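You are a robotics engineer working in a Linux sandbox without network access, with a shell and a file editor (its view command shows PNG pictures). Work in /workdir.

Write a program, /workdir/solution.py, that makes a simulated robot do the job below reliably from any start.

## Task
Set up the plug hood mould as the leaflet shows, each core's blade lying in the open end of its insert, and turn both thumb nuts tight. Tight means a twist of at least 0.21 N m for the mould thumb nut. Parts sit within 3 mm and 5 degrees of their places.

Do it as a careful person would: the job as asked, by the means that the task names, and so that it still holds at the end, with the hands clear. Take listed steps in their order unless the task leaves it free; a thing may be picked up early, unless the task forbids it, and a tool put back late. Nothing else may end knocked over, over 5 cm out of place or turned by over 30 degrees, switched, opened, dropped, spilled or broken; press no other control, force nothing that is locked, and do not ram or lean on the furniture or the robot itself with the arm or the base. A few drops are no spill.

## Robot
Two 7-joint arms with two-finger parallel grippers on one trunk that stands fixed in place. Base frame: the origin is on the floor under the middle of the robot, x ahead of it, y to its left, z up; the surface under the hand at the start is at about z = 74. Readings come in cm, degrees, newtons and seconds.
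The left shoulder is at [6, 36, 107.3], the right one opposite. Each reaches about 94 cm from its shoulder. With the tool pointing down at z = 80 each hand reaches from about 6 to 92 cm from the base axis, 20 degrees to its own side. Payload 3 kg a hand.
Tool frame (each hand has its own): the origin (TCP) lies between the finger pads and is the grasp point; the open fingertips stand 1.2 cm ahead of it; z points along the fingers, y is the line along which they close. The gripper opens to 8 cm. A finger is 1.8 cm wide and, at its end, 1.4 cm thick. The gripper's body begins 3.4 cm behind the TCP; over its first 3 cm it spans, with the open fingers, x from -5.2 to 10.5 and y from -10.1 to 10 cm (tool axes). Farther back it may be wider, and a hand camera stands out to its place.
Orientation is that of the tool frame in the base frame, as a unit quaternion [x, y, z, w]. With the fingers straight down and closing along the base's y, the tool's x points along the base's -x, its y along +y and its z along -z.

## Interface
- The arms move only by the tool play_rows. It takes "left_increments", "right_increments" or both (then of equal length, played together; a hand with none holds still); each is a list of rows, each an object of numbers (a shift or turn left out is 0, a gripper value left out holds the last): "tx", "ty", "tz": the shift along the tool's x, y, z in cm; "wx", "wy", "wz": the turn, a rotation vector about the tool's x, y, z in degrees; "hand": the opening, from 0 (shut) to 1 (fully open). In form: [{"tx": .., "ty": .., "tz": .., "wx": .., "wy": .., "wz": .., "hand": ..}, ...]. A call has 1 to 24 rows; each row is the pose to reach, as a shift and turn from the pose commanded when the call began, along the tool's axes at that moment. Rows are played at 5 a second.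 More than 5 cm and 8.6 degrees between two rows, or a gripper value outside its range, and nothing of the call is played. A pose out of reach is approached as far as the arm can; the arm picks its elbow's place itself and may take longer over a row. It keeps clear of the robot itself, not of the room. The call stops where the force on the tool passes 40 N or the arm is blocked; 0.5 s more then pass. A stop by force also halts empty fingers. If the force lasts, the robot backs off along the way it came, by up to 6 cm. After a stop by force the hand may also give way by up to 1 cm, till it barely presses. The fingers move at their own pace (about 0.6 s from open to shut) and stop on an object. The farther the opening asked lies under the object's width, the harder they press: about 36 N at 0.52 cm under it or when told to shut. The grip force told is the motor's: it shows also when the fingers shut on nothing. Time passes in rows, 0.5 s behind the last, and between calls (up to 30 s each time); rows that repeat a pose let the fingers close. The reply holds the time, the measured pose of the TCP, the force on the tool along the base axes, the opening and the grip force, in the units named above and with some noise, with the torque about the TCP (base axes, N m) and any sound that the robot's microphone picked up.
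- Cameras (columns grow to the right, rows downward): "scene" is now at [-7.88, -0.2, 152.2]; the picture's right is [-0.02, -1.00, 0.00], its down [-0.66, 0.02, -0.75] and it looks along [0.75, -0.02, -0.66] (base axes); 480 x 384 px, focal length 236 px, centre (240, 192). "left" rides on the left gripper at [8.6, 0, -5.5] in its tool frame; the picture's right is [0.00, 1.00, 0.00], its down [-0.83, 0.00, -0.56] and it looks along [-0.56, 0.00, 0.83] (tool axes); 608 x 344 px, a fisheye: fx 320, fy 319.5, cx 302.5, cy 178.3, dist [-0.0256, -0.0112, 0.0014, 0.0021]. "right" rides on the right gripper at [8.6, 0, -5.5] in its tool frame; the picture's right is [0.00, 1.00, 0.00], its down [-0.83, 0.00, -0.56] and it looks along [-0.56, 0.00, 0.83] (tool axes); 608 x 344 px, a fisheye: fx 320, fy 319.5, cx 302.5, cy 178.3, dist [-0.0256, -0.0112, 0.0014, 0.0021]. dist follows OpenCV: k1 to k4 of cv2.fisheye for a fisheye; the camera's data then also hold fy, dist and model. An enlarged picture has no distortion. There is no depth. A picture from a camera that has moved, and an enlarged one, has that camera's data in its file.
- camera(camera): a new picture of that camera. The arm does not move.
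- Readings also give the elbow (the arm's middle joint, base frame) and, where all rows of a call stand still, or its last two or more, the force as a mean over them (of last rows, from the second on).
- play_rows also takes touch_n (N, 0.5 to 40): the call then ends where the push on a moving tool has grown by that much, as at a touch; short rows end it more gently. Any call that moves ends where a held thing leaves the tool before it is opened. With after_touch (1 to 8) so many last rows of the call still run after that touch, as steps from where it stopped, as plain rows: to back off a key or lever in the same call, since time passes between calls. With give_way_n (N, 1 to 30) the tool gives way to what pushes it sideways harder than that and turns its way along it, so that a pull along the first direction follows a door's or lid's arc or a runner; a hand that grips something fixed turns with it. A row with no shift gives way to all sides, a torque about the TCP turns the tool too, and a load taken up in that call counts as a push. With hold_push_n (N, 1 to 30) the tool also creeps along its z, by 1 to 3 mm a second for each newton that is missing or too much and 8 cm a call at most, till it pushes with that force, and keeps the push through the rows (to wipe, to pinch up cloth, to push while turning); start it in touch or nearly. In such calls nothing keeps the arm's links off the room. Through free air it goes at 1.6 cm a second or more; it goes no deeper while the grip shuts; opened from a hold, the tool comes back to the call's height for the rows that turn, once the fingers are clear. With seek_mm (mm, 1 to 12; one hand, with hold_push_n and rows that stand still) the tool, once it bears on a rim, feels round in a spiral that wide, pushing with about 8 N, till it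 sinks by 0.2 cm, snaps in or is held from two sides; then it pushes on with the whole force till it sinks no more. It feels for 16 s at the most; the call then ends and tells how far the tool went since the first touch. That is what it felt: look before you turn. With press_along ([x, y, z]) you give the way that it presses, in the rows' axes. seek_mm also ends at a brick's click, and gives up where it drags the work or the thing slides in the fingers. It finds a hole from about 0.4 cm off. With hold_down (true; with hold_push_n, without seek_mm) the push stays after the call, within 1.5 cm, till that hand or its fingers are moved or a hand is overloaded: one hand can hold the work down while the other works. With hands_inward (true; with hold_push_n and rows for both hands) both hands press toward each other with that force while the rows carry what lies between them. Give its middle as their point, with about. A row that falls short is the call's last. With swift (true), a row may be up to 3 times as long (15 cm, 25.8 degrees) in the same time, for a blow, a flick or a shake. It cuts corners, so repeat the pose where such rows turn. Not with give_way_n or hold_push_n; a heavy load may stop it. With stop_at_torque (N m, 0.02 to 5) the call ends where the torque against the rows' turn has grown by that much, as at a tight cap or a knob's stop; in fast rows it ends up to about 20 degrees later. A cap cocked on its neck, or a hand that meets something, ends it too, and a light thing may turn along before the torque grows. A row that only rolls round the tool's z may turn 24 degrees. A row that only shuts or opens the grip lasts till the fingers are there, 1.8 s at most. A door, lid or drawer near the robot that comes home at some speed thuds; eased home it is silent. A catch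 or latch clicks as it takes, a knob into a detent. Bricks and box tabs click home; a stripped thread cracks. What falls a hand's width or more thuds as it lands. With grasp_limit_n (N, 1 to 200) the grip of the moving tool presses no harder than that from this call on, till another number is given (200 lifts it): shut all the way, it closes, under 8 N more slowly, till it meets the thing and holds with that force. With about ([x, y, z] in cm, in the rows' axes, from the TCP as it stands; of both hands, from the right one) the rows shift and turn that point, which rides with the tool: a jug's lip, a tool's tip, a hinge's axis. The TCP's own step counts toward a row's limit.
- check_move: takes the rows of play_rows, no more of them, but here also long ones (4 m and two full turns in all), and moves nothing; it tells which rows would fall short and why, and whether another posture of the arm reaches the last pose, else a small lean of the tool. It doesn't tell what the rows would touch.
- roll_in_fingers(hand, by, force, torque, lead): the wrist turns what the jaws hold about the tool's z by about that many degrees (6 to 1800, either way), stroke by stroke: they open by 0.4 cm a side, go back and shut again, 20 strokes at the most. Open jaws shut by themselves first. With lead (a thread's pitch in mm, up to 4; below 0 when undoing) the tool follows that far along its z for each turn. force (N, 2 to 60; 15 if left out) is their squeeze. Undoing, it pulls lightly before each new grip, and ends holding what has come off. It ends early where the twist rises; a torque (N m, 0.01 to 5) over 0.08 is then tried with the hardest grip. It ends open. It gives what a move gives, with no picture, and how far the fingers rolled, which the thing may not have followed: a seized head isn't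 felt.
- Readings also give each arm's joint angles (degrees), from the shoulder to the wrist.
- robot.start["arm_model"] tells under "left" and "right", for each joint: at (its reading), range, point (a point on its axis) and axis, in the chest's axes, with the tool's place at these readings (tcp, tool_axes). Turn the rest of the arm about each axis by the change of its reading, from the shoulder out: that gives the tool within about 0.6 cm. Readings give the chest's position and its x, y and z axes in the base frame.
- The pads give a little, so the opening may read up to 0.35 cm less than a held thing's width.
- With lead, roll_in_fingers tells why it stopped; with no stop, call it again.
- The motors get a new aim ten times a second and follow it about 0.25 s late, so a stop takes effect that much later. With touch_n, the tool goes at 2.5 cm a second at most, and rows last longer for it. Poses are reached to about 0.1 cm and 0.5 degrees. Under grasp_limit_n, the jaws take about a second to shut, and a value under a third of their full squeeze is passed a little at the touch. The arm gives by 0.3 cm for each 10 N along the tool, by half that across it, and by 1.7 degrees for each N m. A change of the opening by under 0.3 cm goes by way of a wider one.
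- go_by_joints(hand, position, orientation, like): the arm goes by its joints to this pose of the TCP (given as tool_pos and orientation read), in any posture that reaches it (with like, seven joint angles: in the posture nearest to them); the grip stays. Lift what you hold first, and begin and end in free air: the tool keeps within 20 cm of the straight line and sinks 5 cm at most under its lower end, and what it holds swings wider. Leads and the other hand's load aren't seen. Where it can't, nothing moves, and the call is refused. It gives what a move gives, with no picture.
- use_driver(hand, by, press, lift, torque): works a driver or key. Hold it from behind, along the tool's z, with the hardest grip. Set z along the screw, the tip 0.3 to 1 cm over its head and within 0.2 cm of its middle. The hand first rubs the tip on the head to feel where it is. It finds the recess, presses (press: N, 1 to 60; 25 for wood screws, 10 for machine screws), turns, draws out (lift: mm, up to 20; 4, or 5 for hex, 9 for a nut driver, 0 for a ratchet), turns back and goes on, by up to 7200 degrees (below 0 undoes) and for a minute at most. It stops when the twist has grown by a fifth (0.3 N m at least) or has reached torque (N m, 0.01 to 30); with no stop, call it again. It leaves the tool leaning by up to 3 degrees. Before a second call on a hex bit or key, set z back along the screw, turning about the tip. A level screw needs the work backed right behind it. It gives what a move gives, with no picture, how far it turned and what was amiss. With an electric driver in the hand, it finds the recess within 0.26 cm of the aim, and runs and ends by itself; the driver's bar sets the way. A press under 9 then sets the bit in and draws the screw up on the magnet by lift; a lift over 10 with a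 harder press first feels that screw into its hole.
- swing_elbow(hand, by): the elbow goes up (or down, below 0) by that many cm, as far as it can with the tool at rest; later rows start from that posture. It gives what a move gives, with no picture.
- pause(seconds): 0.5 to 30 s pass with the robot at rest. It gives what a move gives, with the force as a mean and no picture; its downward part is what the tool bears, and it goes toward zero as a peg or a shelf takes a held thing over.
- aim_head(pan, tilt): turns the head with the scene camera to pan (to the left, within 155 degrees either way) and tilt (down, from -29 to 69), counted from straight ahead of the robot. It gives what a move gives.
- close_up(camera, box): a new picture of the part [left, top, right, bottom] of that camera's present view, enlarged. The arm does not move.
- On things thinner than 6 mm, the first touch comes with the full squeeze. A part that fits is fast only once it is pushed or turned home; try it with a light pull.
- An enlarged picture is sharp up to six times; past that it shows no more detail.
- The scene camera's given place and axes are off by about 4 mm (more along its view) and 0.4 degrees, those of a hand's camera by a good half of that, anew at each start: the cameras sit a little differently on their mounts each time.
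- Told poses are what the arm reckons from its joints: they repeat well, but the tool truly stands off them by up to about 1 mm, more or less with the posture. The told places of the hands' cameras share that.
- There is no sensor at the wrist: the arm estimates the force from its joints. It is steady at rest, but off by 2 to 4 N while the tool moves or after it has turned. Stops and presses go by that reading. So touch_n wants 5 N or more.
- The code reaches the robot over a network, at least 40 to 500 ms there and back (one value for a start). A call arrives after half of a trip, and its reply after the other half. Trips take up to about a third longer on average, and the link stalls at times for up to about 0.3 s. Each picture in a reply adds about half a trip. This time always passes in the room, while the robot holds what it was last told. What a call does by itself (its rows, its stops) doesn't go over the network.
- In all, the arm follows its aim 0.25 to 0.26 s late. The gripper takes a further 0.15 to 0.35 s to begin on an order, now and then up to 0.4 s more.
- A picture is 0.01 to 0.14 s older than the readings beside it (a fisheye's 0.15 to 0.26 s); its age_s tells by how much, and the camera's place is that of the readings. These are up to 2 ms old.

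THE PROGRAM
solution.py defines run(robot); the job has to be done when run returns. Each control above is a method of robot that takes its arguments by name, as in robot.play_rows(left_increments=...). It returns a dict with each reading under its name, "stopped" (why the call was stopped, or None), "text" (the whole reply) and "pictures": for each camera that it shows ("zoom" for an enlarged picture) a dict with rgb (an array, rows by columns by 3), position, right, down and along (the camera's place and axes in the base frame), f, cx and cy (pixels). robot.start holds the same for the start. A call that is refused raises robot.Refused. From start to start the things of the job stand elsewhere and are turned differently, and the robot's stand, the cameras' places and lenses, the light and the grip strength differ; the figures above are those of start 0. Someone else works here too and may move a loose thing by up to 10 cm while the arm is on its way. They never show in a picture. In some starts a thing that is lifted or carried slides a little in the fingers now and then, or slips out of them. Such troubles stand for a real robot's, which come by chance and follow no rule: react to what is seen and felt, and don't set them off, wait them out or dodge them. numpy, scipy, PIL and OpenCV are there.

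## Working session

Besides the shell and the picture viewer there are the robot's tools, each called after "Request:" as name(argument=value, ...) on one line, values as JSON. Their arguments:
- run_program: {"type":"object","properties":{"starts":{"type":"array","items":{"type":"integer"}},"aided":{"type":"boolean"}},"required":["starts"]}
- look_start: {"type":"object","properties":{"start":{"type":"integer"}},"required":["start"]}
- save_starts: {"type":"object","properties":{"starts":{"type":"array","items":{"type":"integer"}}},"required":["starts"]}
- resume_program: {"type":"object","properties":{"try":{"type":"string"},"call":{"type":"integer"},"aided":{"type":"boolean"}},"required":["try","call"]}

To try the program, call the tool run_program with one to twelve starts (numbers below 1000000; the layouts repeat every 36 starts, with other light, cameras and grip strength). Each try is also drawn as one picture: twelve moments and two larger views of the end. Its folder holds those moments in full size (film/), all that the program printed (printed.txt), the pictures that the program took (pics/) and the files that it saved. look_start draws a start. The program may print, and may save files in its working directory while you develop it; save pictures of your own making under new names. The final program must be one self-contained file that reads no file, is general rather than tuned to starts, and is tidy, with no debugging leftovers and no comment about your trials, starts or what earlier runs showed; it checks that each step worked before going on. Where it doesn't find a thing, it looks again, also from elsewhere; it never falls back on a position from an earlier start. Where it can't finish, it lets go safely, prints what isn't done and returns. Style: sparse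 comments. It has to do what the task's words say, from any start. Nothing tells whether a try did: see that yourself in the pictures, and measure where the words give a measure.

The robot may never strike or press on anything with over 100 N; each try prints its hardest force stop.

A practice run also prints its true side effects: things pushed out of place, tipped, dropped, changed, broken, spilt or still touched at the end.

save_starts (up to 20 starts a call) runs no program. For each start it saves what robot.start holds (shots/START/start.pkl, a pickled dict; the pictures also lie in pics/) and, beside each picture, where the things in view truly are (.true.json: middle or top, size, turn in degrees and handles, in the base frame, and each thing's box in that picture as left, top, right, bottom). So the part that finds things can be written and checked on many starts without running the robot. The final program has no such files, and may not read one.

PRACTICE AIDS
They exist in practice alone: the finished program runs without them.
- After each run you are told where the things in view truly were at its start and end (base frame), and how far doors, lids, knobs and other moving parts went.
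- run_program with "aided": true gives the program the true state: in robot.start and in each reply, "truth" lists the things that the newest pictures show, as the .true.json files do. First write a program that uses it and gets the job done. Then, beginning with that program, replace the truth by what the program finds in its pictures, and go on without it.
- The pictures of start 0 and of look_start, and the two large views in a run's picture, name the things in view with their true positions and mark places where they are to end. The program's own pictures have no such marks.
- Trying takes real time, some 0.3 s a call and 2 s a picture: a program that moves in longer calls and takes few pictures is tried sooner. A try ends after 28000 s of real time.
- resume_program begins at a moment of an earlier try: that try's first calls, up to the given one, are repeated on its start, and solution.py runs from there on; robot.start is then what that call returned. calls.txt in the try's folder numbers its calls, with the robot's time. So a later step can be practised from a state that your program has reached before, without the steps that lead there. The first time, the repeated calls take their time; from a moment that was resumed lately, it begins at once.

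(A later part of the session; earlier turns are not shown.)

```bash
cd /workdir && cat src/d_find.py src/e_arm.py
```

```text
# ---------------------------------------------------------------- searching

COARSE = (0.5, 0.35, 0.25, 0.15, 0.1)


def best_of(things, count):
    return sorted(things, key=lambda thing: -thing.score)[:count]


def scan(view, kind, attitudes, centre, half, step=0.25):
    """Likely places within a rectangle on a level surface."""
    cell = min(24 * step, max(half))
    cells = grid(*[(np.arange(np.ceil(h / cell)) - (np.ceil(h / cell) - 1) / 2) * 2 * cell for h in half], [0])
    found = [thing for at in cells for thing in sweep_around(view, kind, attitudes, centre + at, cell, step, 3)]
    return [thing for thing in found if (np.abs(thing.middle - centre)[:2] < np.add(half, 0.3)).all()]


def find_fixture(view, kind, yaws, centre, half, least=0.33, **freedom):
    attitudes = [turn("z", yaw) for yaw in yaws]
    rough = best_of(scan(view, kind, attitudes, centre, half, 0.5), 3)
    nearer = [thing for r in rough for thing in sweep_around(view, kind, attitudes, r.pose[:3, 3], 2.5, count=2)]
    found = best_of([settle([view], thing, reaches=COARSE, **freedom) for thing in best_of(nearer, 4)], 1)
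    return found[0] if found and found[0].score > least else None


def find_leaflets(view, bolster):
    """The leaflets are the white sheets that lean back behind the work."""
    white = cv2.morphologyEx(view.rgb.min(2), cv2.MORPH_CLOSE, np.ones((5, 5)))
    white /= np.percentile(white, 97)
    slope, across, up = turn("y", 30), np.linspace(-20, 20, 14), np.linspace(0.5, 12, 7)
    inside = carry(slope, np.vstack([grid([0], across, [0.35]), grid([0], [-20.65, 20.65], up)]))
    outside = np.vstack([grid([-0.5], across, [0]), carry(slope, grid([0], [-21.35, 21.35], up))])
    places = grid(np.arange(12, 42, 0.4), np.arange(-75, 40, 0.4), [0])
    inner, outer = (sample(white, view.project(carry(bolster.pose, places[:, None] + p))) for p in (inside, outside))
    contrast, found = np.clip((inner - outer) / 0.15, -1, 1).mean(1) * np.median(inner, axis=1), []
    while contrast.max() > 0.36 and len(found) < 2:
        place = places[contrast.argmax()]
        found.append(settle([view], Thing("leaflet", bolster.pose @ shift(*place)), reaches=(1.2, 0.8) + COARSE))
        contrast[np.abs(places[:, 1] - place[1]) < 42] = 0
    return found


def overlap(a, b):
    if np.linalg.norm(a.middle - b.middle) > a.shape.radius + b.shape.radius:
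        return False
    return any(one.gap(carry(other.pose, np.vstack([other.shape.points, other.shape.skin])), 0) < -0.25
               for one, other in ((a, b), (b, a)))


def reversals(things):
    """An insert's outline is the same both ways round."""
    return [Thing(t.kind, about(t.middle, turn("z", 180)) @ t.pose) for t in things if "insert" in t.kind and t.score > 0.25]


def candidates(view, kind, rests, centre, half, known, count=8):
    """Fitted guesses for a part on a level surface, clear of the known things."""
    found = []
    for rest in rests:
        rough = best_of(scan(view, kind, attitudes_of(kind, rest), centre, half), 60)
        for thing in rough:
            thing.score *= colour_match(view, thing)
        free = (thing for thing in best_of(rough, 60) if not any(overlap(thing, other) for other in known))
        found += [settle([view], thing, known) for thing in itertools.islice(free, count)]
    return found + [settle([view], thing, known) for thing in reversals(found)]


def choose(found, wanted, eye, least=0.3):
    """The most plausible of the guesses: none in another's place, and no more of a kind than are wanted."""
    def clash(a, b):
        alike = abs(a.shape.radius - b.shape.radius) < 3
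        return overlap(a, b) or alike and np.linalg.norm(np.cross(a.middle - b.middle, unit(a.middle - eye))) < 0.9

    chosen = []
    for thing in sorted(found, key=lambda t: -t.evidence * t.score * (1 if t.tilt < 10 else 0.75)):
        if (thing.score > least and sum(other.kind == thing.kind for other in chosen) < wanted[thing.kind]
                and not any(clash(thing, other) for other in chosen)):
            chosen.append(thing)
    return chosen


def calibrate(views, sightings, bolster, mount_spread, bolster_spread):
    """The error of a camera's mount and the bolster's pose, from views and where each of them put the bolster."""
    spread, corners = np.r_[mount_spread, bolster_spread], bolster.shape.corners[:8]

    def model(x):
        return [(view, bolster.shape, inverse(view.told @ twist(x[:6])) @ bolster.pose @ twist(x[6:]), ()) for view in views]

    def misfit(x):
        return np.concatenate([(view.pixels(carry(seen, corners)) - view.project(carry(sighting.pose, corners))).ravel()
                               for (view, _, seen, _), sighting in zip(model(x), sightings)] + [3 * x / spread])

    x = adjust(model, spread, (0.25, 0.15, 0.1, 0.07), least_squares(misfit, np.zeros(12), x_scale=spread).x)
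    return twist(x[:6]), Thing("bolster", bolster.pose @ twist(x[6:]))


# ---------------------------------------------------------------- arms

def hull_points(boxes, spacing):
    clouds = []
    for box in np.reshape(boxes, (-1, 3, 2)):
        points = grid(*[np.linspace(a, b, int(np.ceil((b - a) / spacing)) + 1) for a, b in box])
        clouds.append(points[(np.isclose(points, box[:, 0]) | np.isclose(points, box[:, 1])).any(1)])
    return np.vstack(clouds)


DOWN = turn("y", 180)
FINGER = hull_points([-0.9, 0.9, 0, 1, -3.4, 1.2], 0.35)
FINGER[:, 1] *= np.interp(FINGER[:, 2], [-2.3, -0.55, 1.2], [2.6, 1.5, 1.42])
HAND = np.vstack([hull_points([[-2, 2, -10.1, 10.1, -10.7, -3.4], [-5.2, -2, -1.6, 1.6, -8, -4.2],
                               [2, 8, -1.2, 1.2, -10, -7.2], [-4.4, 4.4, -4.4, 4.4, -16, -10.3]], 0.9),
                  carry(shift(9.2, 0, -6.6) @ turn("y", -34), hull_points([-1.42, 1.42] * 3, 0.75))])
LINK_RADIUS = 6.2
SHAPES["palm"] = Shape().box(-2.1, 2.1, -10.1, 10.1, -10, -3.3, edges=False)
SHAPES["finger"] = Shape().solid(FINGER[FINGER[:, 2] > -0.6]).solid(FINGER[FINGER[:, 2] < -0.4])


def fingers(opening):
    one = FINGER + (0, opening / 2, 0)
    return np.vstack([one, one * (1, -1, 1)])


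def between(start, end, stride, degrees=8.0, roll=None):
    """Evenly spaced poses up to end. roll says roughly how far the tool turns about its z on the way."""
    step = inverse(start) @ end
    lean = swing(UP, step[:3, 2])
    spin = heading(twist(np.r_[0, 0, 0, -lean]) @ step)
    if roll is not None:
        spin = roll + wrap(spin - roll)
    angle = abs(spin) + np.degrees(np.linalg.norm(lean))
    count = int(np.ceil(max(np.linalg.norm(step[:3, 3]) / stride, angle / degrees, 1e-6)))
    return [start @ twist(np.r_[step[:3, 3], lean] * t) @ turn("z", spin * t) for t in np.arange(1, count + 1) / count]


class Arm:
    def __init__(self, robot, side):
        self.robot, self.side, self.sign = robot, side, 1 if side == "left" else -1
        self.reading, self.mend = robot.start, np.eye(4)
        self.mount = inverse(self.pose) @ told_pose(robot.start["pictures"][side])
        self.lens = robot.start["pictures"][side]
        model, chest = robot.start["arm_model"][side], shift(*robot.start["chest position"])
        chest[:3, :3] = np.transpose(robot.start["chest axes"])
        self.pivots, self.axes = carry(chest, model["point"]), unit(np.array(model["axis"]) @ chest[:3, :3].T)
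        self.zero, self.tool = np.radians(model["at"]), self.pose
        self.low, self.high = np.radians(np.transpose(model["range"]) + [[5], [-5]])
        self.low[3] = np.radians(41)  # the arm is straight before the elbow reaches its stop
        self.home = shift(36, 48 * self.sign, 106) @ DOWN

    @property
    def pose(self):
        pose = shift(*self.reading[self.side + "_tool_pos"])
        pose[:3, :3] = Rotation.from_quat(self.reading[self.side + "_orientation"]).as_matrix()
        return pose

    @property
    def opening(self):
        return self.reading[self.side + "_gripper_width"]

    @property
    def squeeze(self):
        return self.reading[self.side + "_gripper_force"]

    @property
    def jaws(self):
        sides = [self.pose @ turn("z", angle) @ shift(y=self.opening / 2) for angle in (0, 180)]
        return [Thing("palm", self.pose)] + [Thing("finger", pose) for pose in sides]

    @property
    def joints(self):
        return np.radians(self.reading[self.side + "_joint angles"])

    def chain(self, joints):
        frames = [np.eye(4)]
        for pivot, axis, angle in zip(self.pivots, self.axes, joints - self.zero):
            motion = twist([0, 0, 0, *axis * angle])
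            motion[:3, 3] = pivot - motion[:3, :3] @ pivot
            frames.append(frames[-1] @ motion)
        turns, places = np.array(frames[:7])[:, :3, :3], np.array(frames[:7])[:, :3, 3]
        return frames[7] @ self.tool, (turns @ self.pivots[..., None])[..., 0] + places, (turns @ self.axes[..., None])[..., 0]

    def reaches(self, poses):
        """A quick test: whether the wrist can be near enough to the shoulder."""
        way = poses[..., :3, 3] - 20.7 * poses[..., :3, 2] - self.pivots[0]
        along = (way * poses[..., :3, 2]).sum(-1)
        return np.hypot(along, np.sqrt((way ** 2).sum(-1) - along ** 2) - 8.8) < 71.5

    def posture(self, pose, joints=None):
        """Joint angles with the elbow up that reach the pose, or None."""
        way = pose[:3, 3] - 20.7 * pose[:3, 2] - self.pivots[0]
        if not self.reaches(pose):
            return None
        following = joints is not None
        if not following:
            bearing = np.degrees(np.arctan2(way[1], way[0]))
            yaw = heading(twist(np.r_[0, 0, 0, swing(pose[:3, 2], -UP)]) @ pose @ DOWN)
            out = np.hypot(*way[:2]) - 55
            joints = np.radians([-self.sign * bearing, 20 + 1.4 * out, 0, 125 - 2 * out, 0, 35,
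                                 wrap(self.sign * (yaw - bearing) + 45) - 45])
        ease = np.array([1, 1, 0.25, 1, 0.6, 1, 1])
        for _ in range(16):
            tool, pivots, axes = self.chain(joints)
            error = np.r_[(pose[:3, 3] - tool[:3, 3]) / 30, cv2.Rodrigues(pose[:3, :3] @ tool[:3, :3].T)[0].ravel()]
            if np.linalg.norm(error) < 0.004:
                return joints if abs(joints[2]) < 1.3 else None
            rates = np.c_[np.cross(axes, tool[:3, 3] - pivots) / 30, axes].T * ease
            step = ease * (rates.T @ np.linalg.solve(rates @ rates.T + 2e-4 * np.eye(6), error))
            joints = np.clip(joints + step / max(1, 2.5 * np.abs(step).max()), self.low, self.high)
            if following:
                ease[(joints == self.low) | (joints == self.high)] = 0.03
        return None

    def strain(self, joints):
        margin = np.degrees(np.minimum(joints - self.low, self.high - joints))
        return np.maximum(1 - margin / 25, 0).sum() * 0.5 + 0.3 * (joints[2] ** 2 + 0.3 * joints[4] ** 2)

    def links(self, joints):
        """Centres of balls that cover the wrist and the forearm."""
        tool, pivots, axes = self.chain(joints)
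        wrist, elbow, bulge = pivots[4], pivots[3], -7.5 * self.sign * axes[5]
        return np.vstack([np.linspace(wrist, carry(tool, (0, 0, -19.5)), 3), carry(tool, (0, 0, -23.5)),
                          np.linspace(wrist, elbow, 10), np.linspace(wrist + bulge, (wrist + elbow + bulge) / 2, 5)])

    def play(self, poses, opening=None, **options):
        """Follows the poses. Returns why it stopped short, or None."""
        for first in range(0, len(poses), 20):
            steps = [untwist(inverse(self.pose) @ pose) for pose in poses[first:first + 20]]
            rows = [dict(zip(("tx", "ty", "tz", "wx", "wy", "wz"), np.r_[s[:3], np.degrees(s[3:])].tolist())) for s in steps]
            if self.send(rows, opening, **options):
                return self.reading["stopped"]
        return None

    def send(self, rows, opening=None, **options):
        if opening is not None:
            rows = [dict(row, hand=float(min(opening / 8, 1))) for row in rows]
        self.reading = self.robot.play_rows(**{self.side + "_increments": rows}, **options)
        return self.reading["stopped"]

    def glide(self, goal, stride=1.5):
        stopped = self.play(between(self.pose, goal, stride) + [goal])
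        if stopped:
            raise Setback(stopped)

    def feel(self, goal, stride, force=7):
        """Moves toward the goal until it meets something."""
        return self.play(between(self.pose, goal, stride), touch_n=force)

    def seek(self):
        """Presses down lightly and feels round for the hole."""
        self.send([{}] * 3, hold_push_n=8, seek_mm=3, press_along=(-self.pose[2, :3]).tolist())

    def set_opening(self, opening):
        self.send([{}], opening)

    def roll(self, degrees, opening):
        angles = np.linspace(0, degrees, int(abs(degrees) / 23.9) + 2)
        if self.send([{"wz": float(wrap(angle))} for angle in angles], opening):
            raise Setback(self.reading["stopped"])

    def roll_to_middle(self):
        """The roll about the tool's z that brings the last joint to the middle of its range."""
        return self.sign * np.degrees(self.joints[6] - (self.low[6] + self.high[6]) / 2)

    def turn_until(self, torque):
        """Screws on for a turn at the most. Tells whether the twist rose to the torque."""
        self.reading = self.robot.roll_in_fingers(hand=self.side, by=360, force=60, torque=torque, lead=10 * THREAD_PITCH)
        return "twist" in (self.reading["stopped"] or "")

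    def facing(self, point, distance, yaw, pitch):
        """The pose of the tool in which its camera looks at the point."""
        attitude = turn("z", yaw) @ DOWN @ turn("y", pitch)
        return shift(*point - carry(attitude @ self.mount, UP * distance)) @ attitude

    def look(self, point, span):
        """An enlarged view of what lies within span of the point."""
        local = carry(inverse(self.pose @ self.mount), point)
        size = np.array(self.lens["rgb"].shape[1::-1])
        centre = unit(local[:2]) * self.lens["f"] * np.radians(angle_between(local, UP)) + (self.lens["cx"], self.lens["cy"])
        wide = np.clip(self.lens["f"] * span / max(local[2], 1), 60, 280)
        centre = np.clip(centre, (wide, 30), size - (wide, 30))
        half = np.minimum(wide, np.minimum(centre, size - centre))
        reply = self.robot.close_up(camera=self.side, box=np.r_[centre - half, centre + half].tolist())
        return View(reply["pictures"]["zoom"], self.mend)
```

```bash
cd /workdir && cat src/f_plan.py
```

```text
# ---------------------------------------------------------------- planning

Seat = namedtuple("Seat", "kind pose depth")  # the pose on the bolster, and from how far above it the part is guided
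Hold = namedtuple("Hold", "pose width cost slant")  # the tool in the part's frame, and its further slant while it closes
Move = namedtuple("Move", "cost arm thing hold pick opening target release way")  # way: "seat", "shift" or "drag"

SEATS = [Seat(kind, shift(x, side * y, z), depth) for kind, x, y, z, depth in [
    ("brass insert", ROW_X, POCKET_Y[1], FLOOR, 1.0),
    ("copper insert", ROW_X, POCKET_Y[0], FLOOR, 1.0),
    ("wide core", SOCKET_X, POCKET_Y[1], FLOOR, 1.0),
    ("slim core", SOCKET_X, POCKET_Y[0], FLOOR, 1.0),
    ("guide pin", ROW_X, PIN_Y, FLOOR, 1.0),
    ("top plate", ROW_X, 0, PLATE_TOP - 1.6, 3.4),
    ("sprue bush", ROW_X, 0, PLATE_TOP - 1.1, 1.1),
    ("thumb nut", ROW_X, STUD_Y, PLATE_TOP, STUD_TOP - PLATE_TOP)] for side in (-1, 1)[:PARTS[kind]]]

# Two opposite faces of a part: a frame between them with y across, the width, their extent in x and z, the best point.
Grip = namedtuple("Grip", "frame width face best cost")
CROSSWISE, LENGTHWISE = np.eye(4), turn("z", 90)


def core_grips(blade):
    return [Grip(CROSSWISE, 1.6, (-0.8, 0.8, 0, 3.2), (0, 2.6), 0), Grip(LENGTHWISE, 1.6, (-0.8, 0.8, 3, 3.2), (0, 3.3), 0.7),
            Grip(shift(1.8) @ LENGTHWISE, 5.2, (-blade, blade, 1.9, 2.1), (0, 2), 0.7),
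            *[Grip(CROSSWISE, 2 * blade, (2.8, 4.4, 1.9, 2.1), (x, 2), x / 3) for x in (3, 4.1)]]


INSERT_GRIPS = [Grip(LENGTHWISE, 4, (-1.2, 1.2, 0, 2), (0, 1.6), 0), Grip(CROSSWISE, 2.4, (-2, 2, 0, 2), (0, 1.6), 0.2)]
GRIPS = {"brass insert": INSERT_GRIPS, "copper insert": INSERT_GRIPS, "wide core": core_grips(0.58),
         "slim core": core_grips(0.33), "guide pin": [Grip(CROSSWISE, 1.2, (0, 0, 0.3, 3.3), (0, 2.8), 0)],
         "top plate": [Grip(LENGTHWISE, 4.4, (x - 0.3, x + 0.3, 0.4, 1.3), (x, 1.5), abs(x) / 10) for x in (0, -7, 7, -11, 11)],
         "sprue bush": [Grip(CROSSWISE, 2.8, (0, 0, 1.1, 2.45), (0, 2.1), 0)],
         "thumb nut": [Grip(CROSSWISE, 3, (0, 0, 0.53, 1.57), (0, 1.4), 0)]}
PAD, PAD_HALF, HOVER, MOST_LEAN = 0.33, 0.875, 6.0, 68
TIGHT, ROOMY = np.array([0.06, 0.45, 0.3]), np.array([0.6, 2.0, 3.0])  # room for the fingers, the hand and the arm


def bite(pads, attitude, face):
    """How deeply square pads with these middles overlap the face."""
    low, high, axes = np.array(face[::2]), np.array(face[1::2]), attitude[:3:2, :3:2]
    off, half = pads[..., ::2] - (low + high) / 2, (high - low) / 2
    return np.minimum(PAD_HALF + half @ np.abs(axes) - np.abs(off @ axes), PAD_HALF * np.abs(axes[0]).sum() + half - np.abs(off)).min(-1)


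def holds_between(kind, floors, square, step):
    """Holds that keep the fingers above two planes of the part's frame: the surface it leaves and the one it goes to."""
    holds, ticks = [], np.arange(-22, 13) * 0.1
    offsets = grid([0] if square and kind in ("top plate", "thumb nut") else ticks[10:], [0], ticks)
    for grip in GRIPS[kind]:
        points, planes = offsets + (grip.best[0], 0, grip.best[1]), floors @ grip.frame
        points = points[bite(points, np.eye(4), grip.face) > 0]
        heights, astray = points @ planes[:, :3].T + planes[:, 3], np.linalg.norm(points[:, ::2] - grip.best, axis=1)
        slants = [0] if square else np.arange(-22.5, 23, step) * (0.55 if grip.width > 2 else 1.3)
        for flip, pitch, slant in itertools.product((0, 180), np.arange(0, 360, step), slants):
            attitude = turn("z", flip) @ turn("y", pitch)
            ups = planes[:, :3] @ (attitude @ turn("x", slant))[:3, :3]
            if ups[:, 2].max() > -np.cos(np.radians(MOST_LEAN)):
                continue
            free = heights + ((fingers(grip.width + 0.8 + 0.6 * bool(slant)) - UP * PAD) @ ups.T).min(0)
            uneven = grip.width / 2 * np.tan(np.radians(slant)) * attitude[:3, 2]
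            depth = bite(np.array([points - uneven, points + uneven]), attitude, grip.face).min(0)
            cost = (grip.cost + 0.4 * astray + 3 * np.maximum(PAD_HALF - depth, 0) + (1 + abs(slant) / 15) * bool(slant)
                    + 2 * np.maximum(0.3 - free, 0).sum(1))
            cost[(free.min(1) < 0.13) | (depth < 0.39)] = np.inf
            if cost.min() < np.inf:
                half = turn("x", slant / 2)  # the part may or may not square itself to slanted pads
                holds += [Hold(grip.frame @ shift(*points[i]) @ attitude @ half @ shift(z=-PAD), grip.width, cost[i],
                               about(UP * PAD, half)) for i in {(cost - k * free.sum(1)).argmin() for k in (0, 0.8, 5)}]
    return holds


def lean_of(tools):
    return np.degrees(np.arccos(np.clip(-tools[..., 2, 2], -1, 1)))


def alike(kind, pose):
    """The poses in which the part looks the same and has a level y axis if it is round."""
    if kind not in ROUND:
        return [pose, pose @ turn("z", 180)] if kind == "top plate" else [pose]
    if abs(pose[2, 2]) > 0.98:
        return [pose @ turn("z", spin - heading(pose)) for spin in range(0, 360, 15)]
    return [pose @ turn("z", np.degrees(np.arctan2(pose[2, 1], pose[2, 0])))]


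class Bench:
    """What is known to stand where, and the ways of the hands among it."""

    def __init__(self, arms):
        self.arms, self.active = arms, None
        self.level, self.bolster = BENCH_HEIGHT, None
        self.fixtures, self.loose, self.done = [], [], []

    @property
    def seated(self):
        return [Thing(seat.kind, self.bolster.pose @ seat.pose) for seat in self.done]

    @property
    def standing(self):
        return [self.bolster] + self.fixtures + self.seated

    def gap(self, points, things, limit):
        low, high = points.min(0), points.max(0)
        for thing in things:
            if max((low - thing.high).max(), (thing.low - high).max()) < max(limit, 0):
                limit = thing.gap(points, limit)
        return limit

    def room(self, tool, near, links, things, limits=ROOMY):
        hand = carry(tool, HAND)
        return np.array([self.gap(carry(tool, near), things, limits[0]),
                         self.gap(hand, things, min(limits[1], hand[:, 2].min() - self.level)),
                         self.gap(links, things, min(limits[2] + LINK_RADIUS, links[:, 2].min() - self.level)) - LINK_RADIUS])

    def effort(self, arm, tool, part, openings, others):
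        """How awkward it is to have the fingers round the part there, and the best of the openings."""
        best, hand = (np.inf, None), carry(tool, HAND)
        if hand[:, 2].min() < self.level + TIGHT[1] or self.gap(hand, others + [part], TIGHT[1]) < TIGHT[1]:
            return best
        distance, angle = separation(arm.pose, tool)
        joints = arm.posture(tool, arm.joints if distance < 9 and angle < 20 else None)
        if joints is None:
            return best
        for rank, opening in enumerate(openings):
            tips = carry(tool, fingers(opening))
            if tips[:, 2].min() < self.level + 0.12 or part.gap(tips, 0.2) < 0.12:
                continue
            room = self.room(tool, fingers(opening), arm.links(joints), others)
            if (room > TIGHT).all():
                best = min(best, (arm.strain(joints) + 1.5 * ((1 - room / ROOMY) ** 2).sum() + 0.15 * rank, opening))
            if room[0] >= ROOMY[0] or (room[1:] <= TIGHT[1:]).any():
                break
        return best

    def others(self, thing):
        return self.standing + [other for other in self.loose if other is not thing]

    def landing(self, arm, thing, hold, start, targets):
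        """The easiest target for a held part: the effort, the target and the opening that lets go."""
        best = np.inf, None, None
        for turning, i in sorted((separation(start, pose @ hold.pose)[1] / 600, i) for i, pose in enumerate(targets)):
            if turning < best[0] and arm.reaches(targets[i] @ hold.pose):
                effort, release = self.effort(arm, targets[i] @ hold.pose, Thing(thing.kind, targets[i]),
                                              hold.width + np.array([1.2, 0.7, 0.4]), self.others(thing))
                if effort + turning < best[0]:
                    best = effort + turning, targets[i], release
        return best

    def transfer(self, thing, targets, floor, way, ceiling=np.inf, step=7.5):
        """The easiest move with one grip to any of the targets, which are all tilted alike, if it costs under ceiling."""
        starts, options, best = np.array(alike(thing.kind, thing.pose)), [], None
        floors = np.array([starts[0][2] - (0, 0, 0, thing.low[2]), targets[0][2] - (0, 0, 0, floor)])
        most = {"thumb nut": 1, "top plate": 8}.get(thing.kind, 62) if way == "seat" else MOST_LEAN
        for hold in holds_between(thing.kind, floors, way == "seat", step):
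            picks, ends = starts[:(len(starts) + 1) // 2] @ hold.pose @ hold.slant, np.array(targets) @ hold.pose
            leans = np.array([lean_of(picks[0]), lean_of(ends[0])])
            if leans[1] > most or abs(hold.pose[1, 3]) > 3 and way != "drag":
                continue
            cost = hold.cost + (leans / 60 + (leans / 50) ** 2).sum() + ((leans[1] / 32) ** 2 if way == "seat" else 2.5)
            options += [(cost + 0.3 * (arm is not self.active), arm, hold, picks[arm.reaches(picks)])
                        for arm in self.arms if arm.reaches(picks).any() and arm.reaches(ends).any()]
        others = self.others(thing)
        for cost, arm, hold, picks in sorted(options, key=lambda option: option[0]):
            if cost >= ceiling:
                break
            if thing.shape.gap(carry(hold.pose @ inverse(hold.slant), fingers(hold.width + 0.3)), 0.1) < 0.1:
                continue
            ways = []
            for tool in picks:
                effort, opening = self.effort(arm, tool, thing, hold.width + np.array([2.2, 1.4, 0.8]), others)
                ways.append((cost + effort + separation(arm.pose, tool)[1] / 400, tool, opening))
            cost, pick, opening = min(ways, key=lambda option: option[0])
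            effort, target, release = self.landing(arm, thing, hold, pick, targets if cost < ceiling else [])
            if cost + effort < ceiling:
                best = Move(cost + effort, arm, thing, hold, pick, opening, target, release, way)
                ceiling = 0.93 * best.cost
        return best

    def free_poses(self, thing, attitude):
        """Poses at a free spot in front of the bolster, or beside it."""
        others, long = self.others(thing), thing.kind == "top plate"
        outline = grid([0], np.linspace(-12, 12, 13) if long else [0], [1])
        spots = carry(self.bolster.pose, grid(np.arange(-22, 5, 2), np.arange(-24, 25, 2), [0]))
        wish = 0.8 * carry(self.bolster.pose, (-18, 0, 0)) + 0.2 * thing.middle
        spot = max(spots, key=lambda at: 8 * self.gap(at + outline, others, 6) + 3 * self.gap(at + outline, self.standing, 13)
                   - np.linalg.norm(at - wish))
        yaws = range(0, 360, 180 if long else 15)
        return [shift(spot[0], spot[1], self.level) @ resting(thing.kind, turn("z", yaw) @ attitude) for yaw in yaws]

    def slid_poses(self, thing, distance):
        """The poses that the part can be drawn to, that far toward the robot."""
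        others, outline = self.others(thing), carry(thing.pose, thing.shape.points)
        slides = [distance * turn("z", bearing)[:3, 0] for bearing in (180, 155, 205, 130, 230)]
        return [shift(*slide) @ thing.pose for slide in slides if self.gap(outline + slide, [self.bolster], 3) > 1.2
                and all(self.gap(outline + t * slide, others, 1) > 0.5 for t in np.linspace(0.2, 1, 6))]

    def seating(self, thing, seat):
        floor = seat.pose[2, 3] + self.level + (seat.depth if seat.depth < 2 else 0)
        return self.transfer(thing, alike(thing.kind, self.bolster.pose @ seat.pose), floor, "seat")

    def relocation(self, thing, attitude, **search):
        return self.transfer(thing, self.free_poses(thing, attitude), self.level, "shift", **search)

    def drag(self, thing, seat):
        """A move that draws the plate nearer by one end, if it can to where its middle is within reach."""
        moves, place = [], self.loose.index(thing)
        for target in (pose for distance in (9, 7, 5.5, 4, 2.5) for pose in self.slid_poses(thing, distance)):
            move = self.transfer(thing, [target], self.level, "drag")
            if move:
                self.loose[place] = Thing(thing.kind, target)
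                after = self.seating(self.loose[place], seat) or self.relocation(self.loose[place], np.eye(4))
                self.loose[place] = thing
                moves.append(move._replace(cost=move.cost + (after.cost if after else target[0, 3])))
        return min(moves, key=lambda move: move.cost, default=None)

    def plan(self, thing, seat):
        """A move to the seat or, where no grip suits both ends, to a spot from which it goes better."""
        move = self.seating(thing, seat)
        if not move or move.cost > 3:
            move = self.relocation(thing, np.eye(4), ceiling=move.cost if move else np.inf) or move
        if not move and thing.kind == "top plate":
            return self.drag(thing, seat)
        sides = [("y", 90), ("y", -90)] if thing.kind in ROUND else [("x", 90), ("x", -90), ("y", -90)]
        for side in sides if thing.tilt > 100 else ():
            move = move or self.relocation(thing, turn(*side))
        return move or self.relocation(thing, alike(thing.kind, thing.pose)[0], step=2.5)

    def route(self, arm, goal, near):
        """Poses that take the tool to the goal, as low as clears everything. near: the fingers and their load."""
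        start, end = arm.pose, arm.posture(goal)
        if end is None:
            raise Setback("a pose is out of reach")
        roll = -arm.sign * np.degrees(end[6] - arm.joints[6] + (end[4] * np.cos(end[5]) - arm.joints[4] * np.cos(arm.joints[5])))
        front = carry(self.bolster.pose, (-6, 8 * arm.sign, 12))
        best = np.inf, None
        for via in (None, start[:3, 3], goal[:3, 3], (start[:3, 3] + goal[:3, 3]) / 2, front):
            corners = [start, start.copy(), goal.copy(), goal]
            if via is not None:
                corners[1][:3, 3] = corners[2][:3, 3] = via
            poses = [start] + [pose for a, b, hint in zip(corners, corners[1:], (None, roll, None))
                               if not np.allclose(a, b) for pose in between(a, b, 2.5, 7, hint)]
            best = min(best, self.lifted(arm, poses, near), key=lambda option: option[0])
            if best[0] < 12:
                break
        if best[1] is None:
            raise Setback("there is no clear way for the arm")
        return best[1]

    def lifted(self, arm, poses, near):
        """Raises the poses over what is in the way. Gives a cost and the raised path."""
        things, wish = self.standing + self.loose, np.array([1.5, 2.0, 2.0])
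        joints, lifts, squeeze = arm.joints, [], 0
        for i, pose in enumerate(poses):
            joints = arm.posture(pose, joints)
            if joints is None:
                return np.inf, None
            links, tried = arm.links(joints), []
            least = max(self.level + 4.6 - carry(pose, near)[:, 2].min(), 0)
            for lift in least + np.array([0, 1, 2, 3, 4, 5.5, 7, 9, 12, 15, 18, 22]):
                room = self.room(shift(z=lift) @ pose, near, links + UP * lift, things, wish)
                if room.min() > (0.3 if 0 < i < len(poses) - 1 else 0):
                    tried.append((lift + 16 * (1 - room / wish).max() ** 2, lift))
                if tried and min(tried)[0] < lift + 1:
                    break
            if not tried:
                return np.inf, None
            lifts.append(min(tried)[1])
            squeeze = max(squeeze, min(tried)[0] - lifts[-1])
        apart = np.abs(np.subtract.outer(np.arange(len(poses)), np.arange(len(poses))))
        lifts = np.maximum((np.array(lifts) - 0.7 * np.maximum(apart - 1, 0)).max(1), 0)
        path = [poses[0]] + [shift(z=lift) @ pose for lift, pose in zip(lifts, poses)] + [poses[-1]]
        return (lifts.max() + 2 * squeeze + len(poses) / 15,
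                [pose for a, b in zip(path, path[1:]) for pose in between(a, b, 2.8)])
```

```bash
cd /workdir && cat src/g_job.py
```

```text
# ---------------------------------------------------------------- looking round

LOOKALIKES = {"brass insert": "copper insert", "copper insert": "brass insert", "wide core": "slim core",
              "slim core": "wide core", "thumb nut": "sprue bush", "sprue bush": "thumb nut"}


def flattened(thing, level):
    return Thing(thing.kind, shift(*thing.pose[:2, 3], level) @ turn("z", heading(thing.pose)), thing.score)


class Scout(Bench):
    """Moves the hands about and finds the things."""

    def __init__(self, robot):
        super().__init__([Arm(robot, "left"), Arm(robot, "right")])
        self.robot, self.head_mend = robot, None
        self.load = None  # the held part, posed in the tool's frame
        self.inspected, self.decoys, self.setbacks = [], [], 0

    def travel(self, arm, goal, opening=None):
        if self.active not in (None, arm):
            self.park()
        self.active = arm
        near = np.vstack([fingers(arm.opening)[::3], fingers(opening or arm.opening)[1::3]])
        if self.load:
            near = np.vstack([near, carry(self.load.pose, np.vstack([self.load.shape.corners, self.load.shape.points]))])
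        stopped = arm.play(self.route(arm, goal, near) + [goal] * 2, opening)
        distance, angle = separation(arm.pose, goal)
        if stopped or distance > 1 or angle > 5:
            raise Setback(stopped or "the arm fell short")

    def park(self):
        if self.active:
            self.travel(self.active, self.active.home)
            self.active = None

    def overview(self):
        lens = self.robot.start["pictures"]["scene"]
        size = np.array(lens["rgb"].shape[1::-1]) * lens["f"] / 1060
        middles = grid([0, -0.95, 0.95], [-0.46, 0.47]) * size + (lens["cx"], lens["cy"])
        boxes = [np.r_[at - size / 2, at + size / 2].tolist() for at in middles]
        return stitch([self.robot.close_up(camera="scene", box=box)["pictures"]["zoom"] for box in boxes])

    def begin(self):
        """Finds the bolster, calibrates the three cameras on it, and then finds the parts."""
        self.park()
        for arm in self.arms:
            arm.play(between(arm.pose, arm.home, 4))
        self.robot.aim_head(pan=(0, 12, -12)[self.setbacks % 3], tilt=46)
        picture = self.overview()
        view, ahead = View(picture), np.array([66, 0, self.level])
        sighting = (find_fixture(view, "bolster", range(-30, 31, 2), ahead, (24, 36), rise=0.5)
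                    or find_fixture(view, "bolster", range(0, 360, 2), ahead, (36, 60), rise=0.5))
        if not sighting:
            raise Setback("the bolster is not in sight")
        self.bolster = flattened(sighting, self.level)
        self.map_fixtures(view)
        self.level = np.mean([self.calibrate_hand(arm) for arm in self.arms[::-1]])
        self.bolster = flattened(self.bolster, self.level)
        self.head_mend, _ = calibrate([view], [sighting], self.bolster, [0.4, 0.4, 0.6] + [0.007] * 3, [0.03] * 3 + [1e-3] * 3)
        self.survey(picture)

    def calibrate_hand(self, arm):
        """Learns how the hand's camera truly sits by looking at the bolster from all round. Gives the bench's height."""
        views, sightings = [], []
        for yaw, pitch, distance in ((-50, 0, 19), (0, 0, 18), (60, -15, 21), (120, 25, 17)):
            middle = carry(self.bolster.pose, (0, 2 * arm.sign, SLAB_TOP))
            self.travel(arm, arm.facing(middle, distance, -arm.sign * yaw, pitch), 8)
            view = arm.look(middle, 14)
            sighting = find_fixture(view, "bolster", heading(self.bolster.pose) + np.arange(-2, 3), self.bolster.pose[:3, 3],
                                    (2.5, 2.5), rise=0.3, lean=0.005)
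            if sighting:
                views.append(view)
                sightings.append(sighting)
                self.bolster = flattened(sighting, self.level)
        if len(views) < 3:
            raise Setback(f"the {arm.side} hand's camera does not make out the bolster")
        arm.mend, bolster = calibrate(views, sightings, self.bolster, [0.25] * 3 + [0.005] * 3, [1, 1, 0.07, 1e-3, 1e-3, 0.05])
        self.bolster = flattened(bolster, self.level)
        return bolster.pose[2, 3]

    def map_fixtures(self, view):
        centre, yaws = carry(self.bolster.pose, (8, -5, 0)), heading(self.bolster.pose) + np.arange(-9, 10, 3)
        found = [find_fixture(view, kind, yaws, centre, (24, 48)) for kind in ("pin block", "bush block", "rack")]
        self.fixtures = find_leaflets(view, self.bolster) + [thing for thing in found if thing]

    def follow_bolster(self, view):
        stayed = settle([view], self.bolster, self.seated)
        guesses = scan(view, "bolster", attitudes_of("bolster"), self.bolster.pose[:3, 3], (12, 12))
        best = best_of([stayed] + [settle([view], guess, reaches=COARSE) for guess in best_of(guesses, 4)], 1)[0]
        distance, angle = separation(best.pose, self.bolster.pose)
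        if best.score > 0.3 and (distance > 0.25 or angle > 1):
            self.bolster = flattened(best, self.level)

    def guesses(self, view, kind, rests, centre, half, known, anywhere=False):
        """Where a part may be on the bench or, if anywhere, also on top of the other things."""
        surfaces = [(centre, half)]
        for thing in known if anywhere else ():
            if thing.kind in DECKS:
                surfaces.append((np.r_[thing.middle[:2], thing.low[2] + DECKS[thing.kind]], (thing.high - thing.low)[:2] / 2))
        return [thing for at, extent in surfaces for thing in candidates(view, kind, rests, at, extent, known)
                if not any(np.linalg.norm(thing.middle - decoy) < 1.2 for decoy in self.decoys)]

    def survey(self, picture, fallen=None):
        """Lists the loose parts. One kind of them may have fallen and lie anyhow."""
        view = View(picture, self.head_mend)
        self.follow_bolster(view)
        self.map_fixtures(view)
        checks = [(thing, settle([view], thing, self.standing)) for thing in self.loose if thing in self.inspected]
        self.loose = [thing for thing, seen in checks if seen.score > 0.4 and separation(thing.pose, seen.pose)[0] < 0.5]
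        wanted = Counter(PARTS) - Counter(thing.kind for thing in self.done + self.loose)
        centre, found = carry(self.bolster.pose, (-2, 0, 0)), []
        for kind in wanted:
            rests = RESTS[kind][:None if kind == fallen else 2 if kind in ("guide pin", "sprue bush") else 1]
            found += self.guesses(view, kind, rests, centre, (36, 42), self.standing + self.loose, kind == fallen)
        self.loose += choose(found, wanted, view.eye)
        note("survey", self.fixtures, view=view, things=self.loose + self.standing)

    def search(self, kind, near):
        """Looks the bench over with the hands' cameras, from the point near outward."""
        spots = carry(self.bolster.pose, grid([-20, -2, 14], [-26, -9, 9, 27], [0]))
        for spot in sorted(spots, key=lambda at: np.linalg.norm(at - near)):
            arm = self.arms[int(spot[1] < 0)]
            for pose in (arm.facing(spot, distance, 0, pitch) for distance in (23, 30) for pitch in (25, 10, -5)):
                joints = arm.posture(pose)
                if joints is not None and (self.room(pose, fingers(8), arm.links(joints), self.standing) >= ROOMY).all():
                    self.travel(arm, pose, 8)
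                    view, known = arm.look(spot, 15), self.standing + self.loose + arm.jaws
                    found = choose(self.guesses(view, kind, RESTS[kind], spot, (12, 12), known, True), PARTS, view.eye, 0.5)[:1]
                    self.loose += found
                    if found:
                        return
                    break

    def inspect(self, arm, thing):
        """Takes a close look at a loose part and notes how it lies."""
        self.loose.remove(thing)
        view = arm.look(thing.middle, min(thing.shape.radius + 3, 11))
        blockers, askew = self.standing + arm.jaws, thing.low[2] > self.level + 0.5
        levels = [self.level, thing.low[2]] if askew else [self.level]
        found = [settle([view], guess, blockers, rise=0.05)
                 for kind in {thing.kind, LOOKALIKES.get(thing.kind, thing.kind)} for rest in RESTS[kind] for level in levels
                 for guess in sweep_around(view, kind, attitudes_of(kind, rest), np.r_[thing.middle[:2], level], 2.1, 0.15)]
        found += [settle([view], guess, blockers, rise=0.05) for guess in reversals(found)]
        if askew:
            found += [settle([view], guess, blockers, rise=0.15, lean=0.1) for guess in best_of(found, 3) + [thing]]
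        best = choose(found, PARTS, view.eye, 0.36)[:1]
        if not best:
            self.decoys.append(thing.middle)
        elif best[0].score > 0.47 or self.setbacks:
            self.loose = [other for other in self.loose if not overlap(other, best[0])] + best
            self.inspected += best
            if best[0].kind == thing.kind:
                return best[0]
        raise Setback(f"the {thing.kind} is not where it was seen")

    def regard_load(self, arm, view, blockers):
        """Notes how the part sits in the fingers, where it may have slid."""
        kind, tool = self.load.kind, arm.pose

        def fitted(pose, spread):
            def moved(x):
                return tool @ about(UP * PAD, twist(x)) @ inverse(tool) @ pose

            x = adjust(lambda x: [(view, SHAPES[kind], inverse(view.pose) @ moved(x), blockers)], spread, (0.3, 0.2, 0.12, 0.07))
            return Thing(kind, moved(x), support(view, Thing(kind, moved(x)), blockers)[0])

        stayed = fitted(tool @ self.load.pose, [0.08, 0.08, 0.06, 0.008, 0.01, 0.008])
        turned = [tool @ about(UP * PAD, turn("y", angle)) @ self.load.pose for angle in range(-30, 31, 3)]
        slides = grid(np.arange(-9, 10) * 0.1, [0], np.arange(-9, 10) * 0.1) @ tool[:3, :3].T
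        guesses = best_of([guess for pose in turned for guess in sweep(view, kind, [pose], slides, 0.1)], 4) + [stayed]
        slid = best_of([fitted(guess.pose, [0.3, 0.08, 0.3, 0.01, 0.04, 0.01]) for guess in guesses], 1)[0]
        best = slid if slid.score > 1.1 * stayed.score + 0.04 else stayed
        note("load", inverse(tool) @ stayed.pose @ inverse(self.load.pose), stayed.score, "slid" + "!" * (best is slid),
             inverse(tool) @ slid.pose @ inverse(self.load.pose), slid.score, best, view=view, things=[best])
        if best.score > 0.3:
            self.load = Thing(kind, inverse(tool) @ best.pose)
        return best.score

    def aim(self, arm, seat):
        """Looks at the held part and its seat together. Gives the pose of the bolster as this hand sees it."""
        view = arm.look(carry(arm.pose @ self.load.pose, (0, 0, 0.3)), 7)
        mould = [self.bolster] + self.seated
        if self.regard_load(arm, view, mould + arm.jaws) < 0.3:
            raise Setback(f"the {seat.kind} sits badly in the fingers")
        base = mould.pop(-1 if seat.kind == "sprue bush" else 0)
        blockers = mould + arm.jaws + [Thing(seat.kind, arm.pose @ self.load.pose)]
        spot = carry(self.bolster.pose @ seat.pose, UP * seat.depth)
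        x = adjust(lambda x: [(view, base.shape, inverse(view.pose) @ about(spot, twist(x)) @ base.pose, blockers)],
                   [0.2, 0.2, 0.06, 0.002, 0.002, 0.006], (0.35, 0.25, 0.15, 0.1, 0.07))
        seen = Thing(base.kind, about(spot, twist(x)) @ base.pose)
        note("aim", twist(x), support(view, seen, blockers), view=view, things=[blockers[-1], seen])
        if support(view, seen, blockers)[1] < 0:
            raise Setback("the bolster is not where it was seen")
        return about(spot, twist(x * (1, 1, 1, 0, 0, 1))) @ self.bolster.pose

    def view_seat(self, arm, kind, pose):
        """Looks at a part that was let go at pose. Gives whether it is there, and the part as seen, if at all."""
        expected, blockers = Thing(kind, pose), [self.bolster] + self.seated + arm.jaws
        view = arm.look(expected.middle, min(expected.shape.radius + 3, 11))
        there = settle([view], expected, blockers, (0.2, 0.12, 0.08))
        astray = [settle([view], Thing(kind, shift(z=rise) @ pose), blockers, rise=0.1, lean=0.05) for rise in (0.5, 1)]
        astray = [thing for thing in astray if np.linalg.norm(np.cross(thing.middle - there.middle, unit(there.middle - view.eye))) > 0.2]
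        astray += [settle([view], thing, blockers) for thing in reversals([there])]
        best = max([there] + astray, key=lambda thing: thing.score * (1.15 if thing is there else 1))
        note("seat", there, there.middle - expected.middle, astray, view=view, things=[best])
        if best.score < 0.25:
            return False, None
        return best is there and np.linalg.norm(there.middle - expected.middle) < 0.28, best
```

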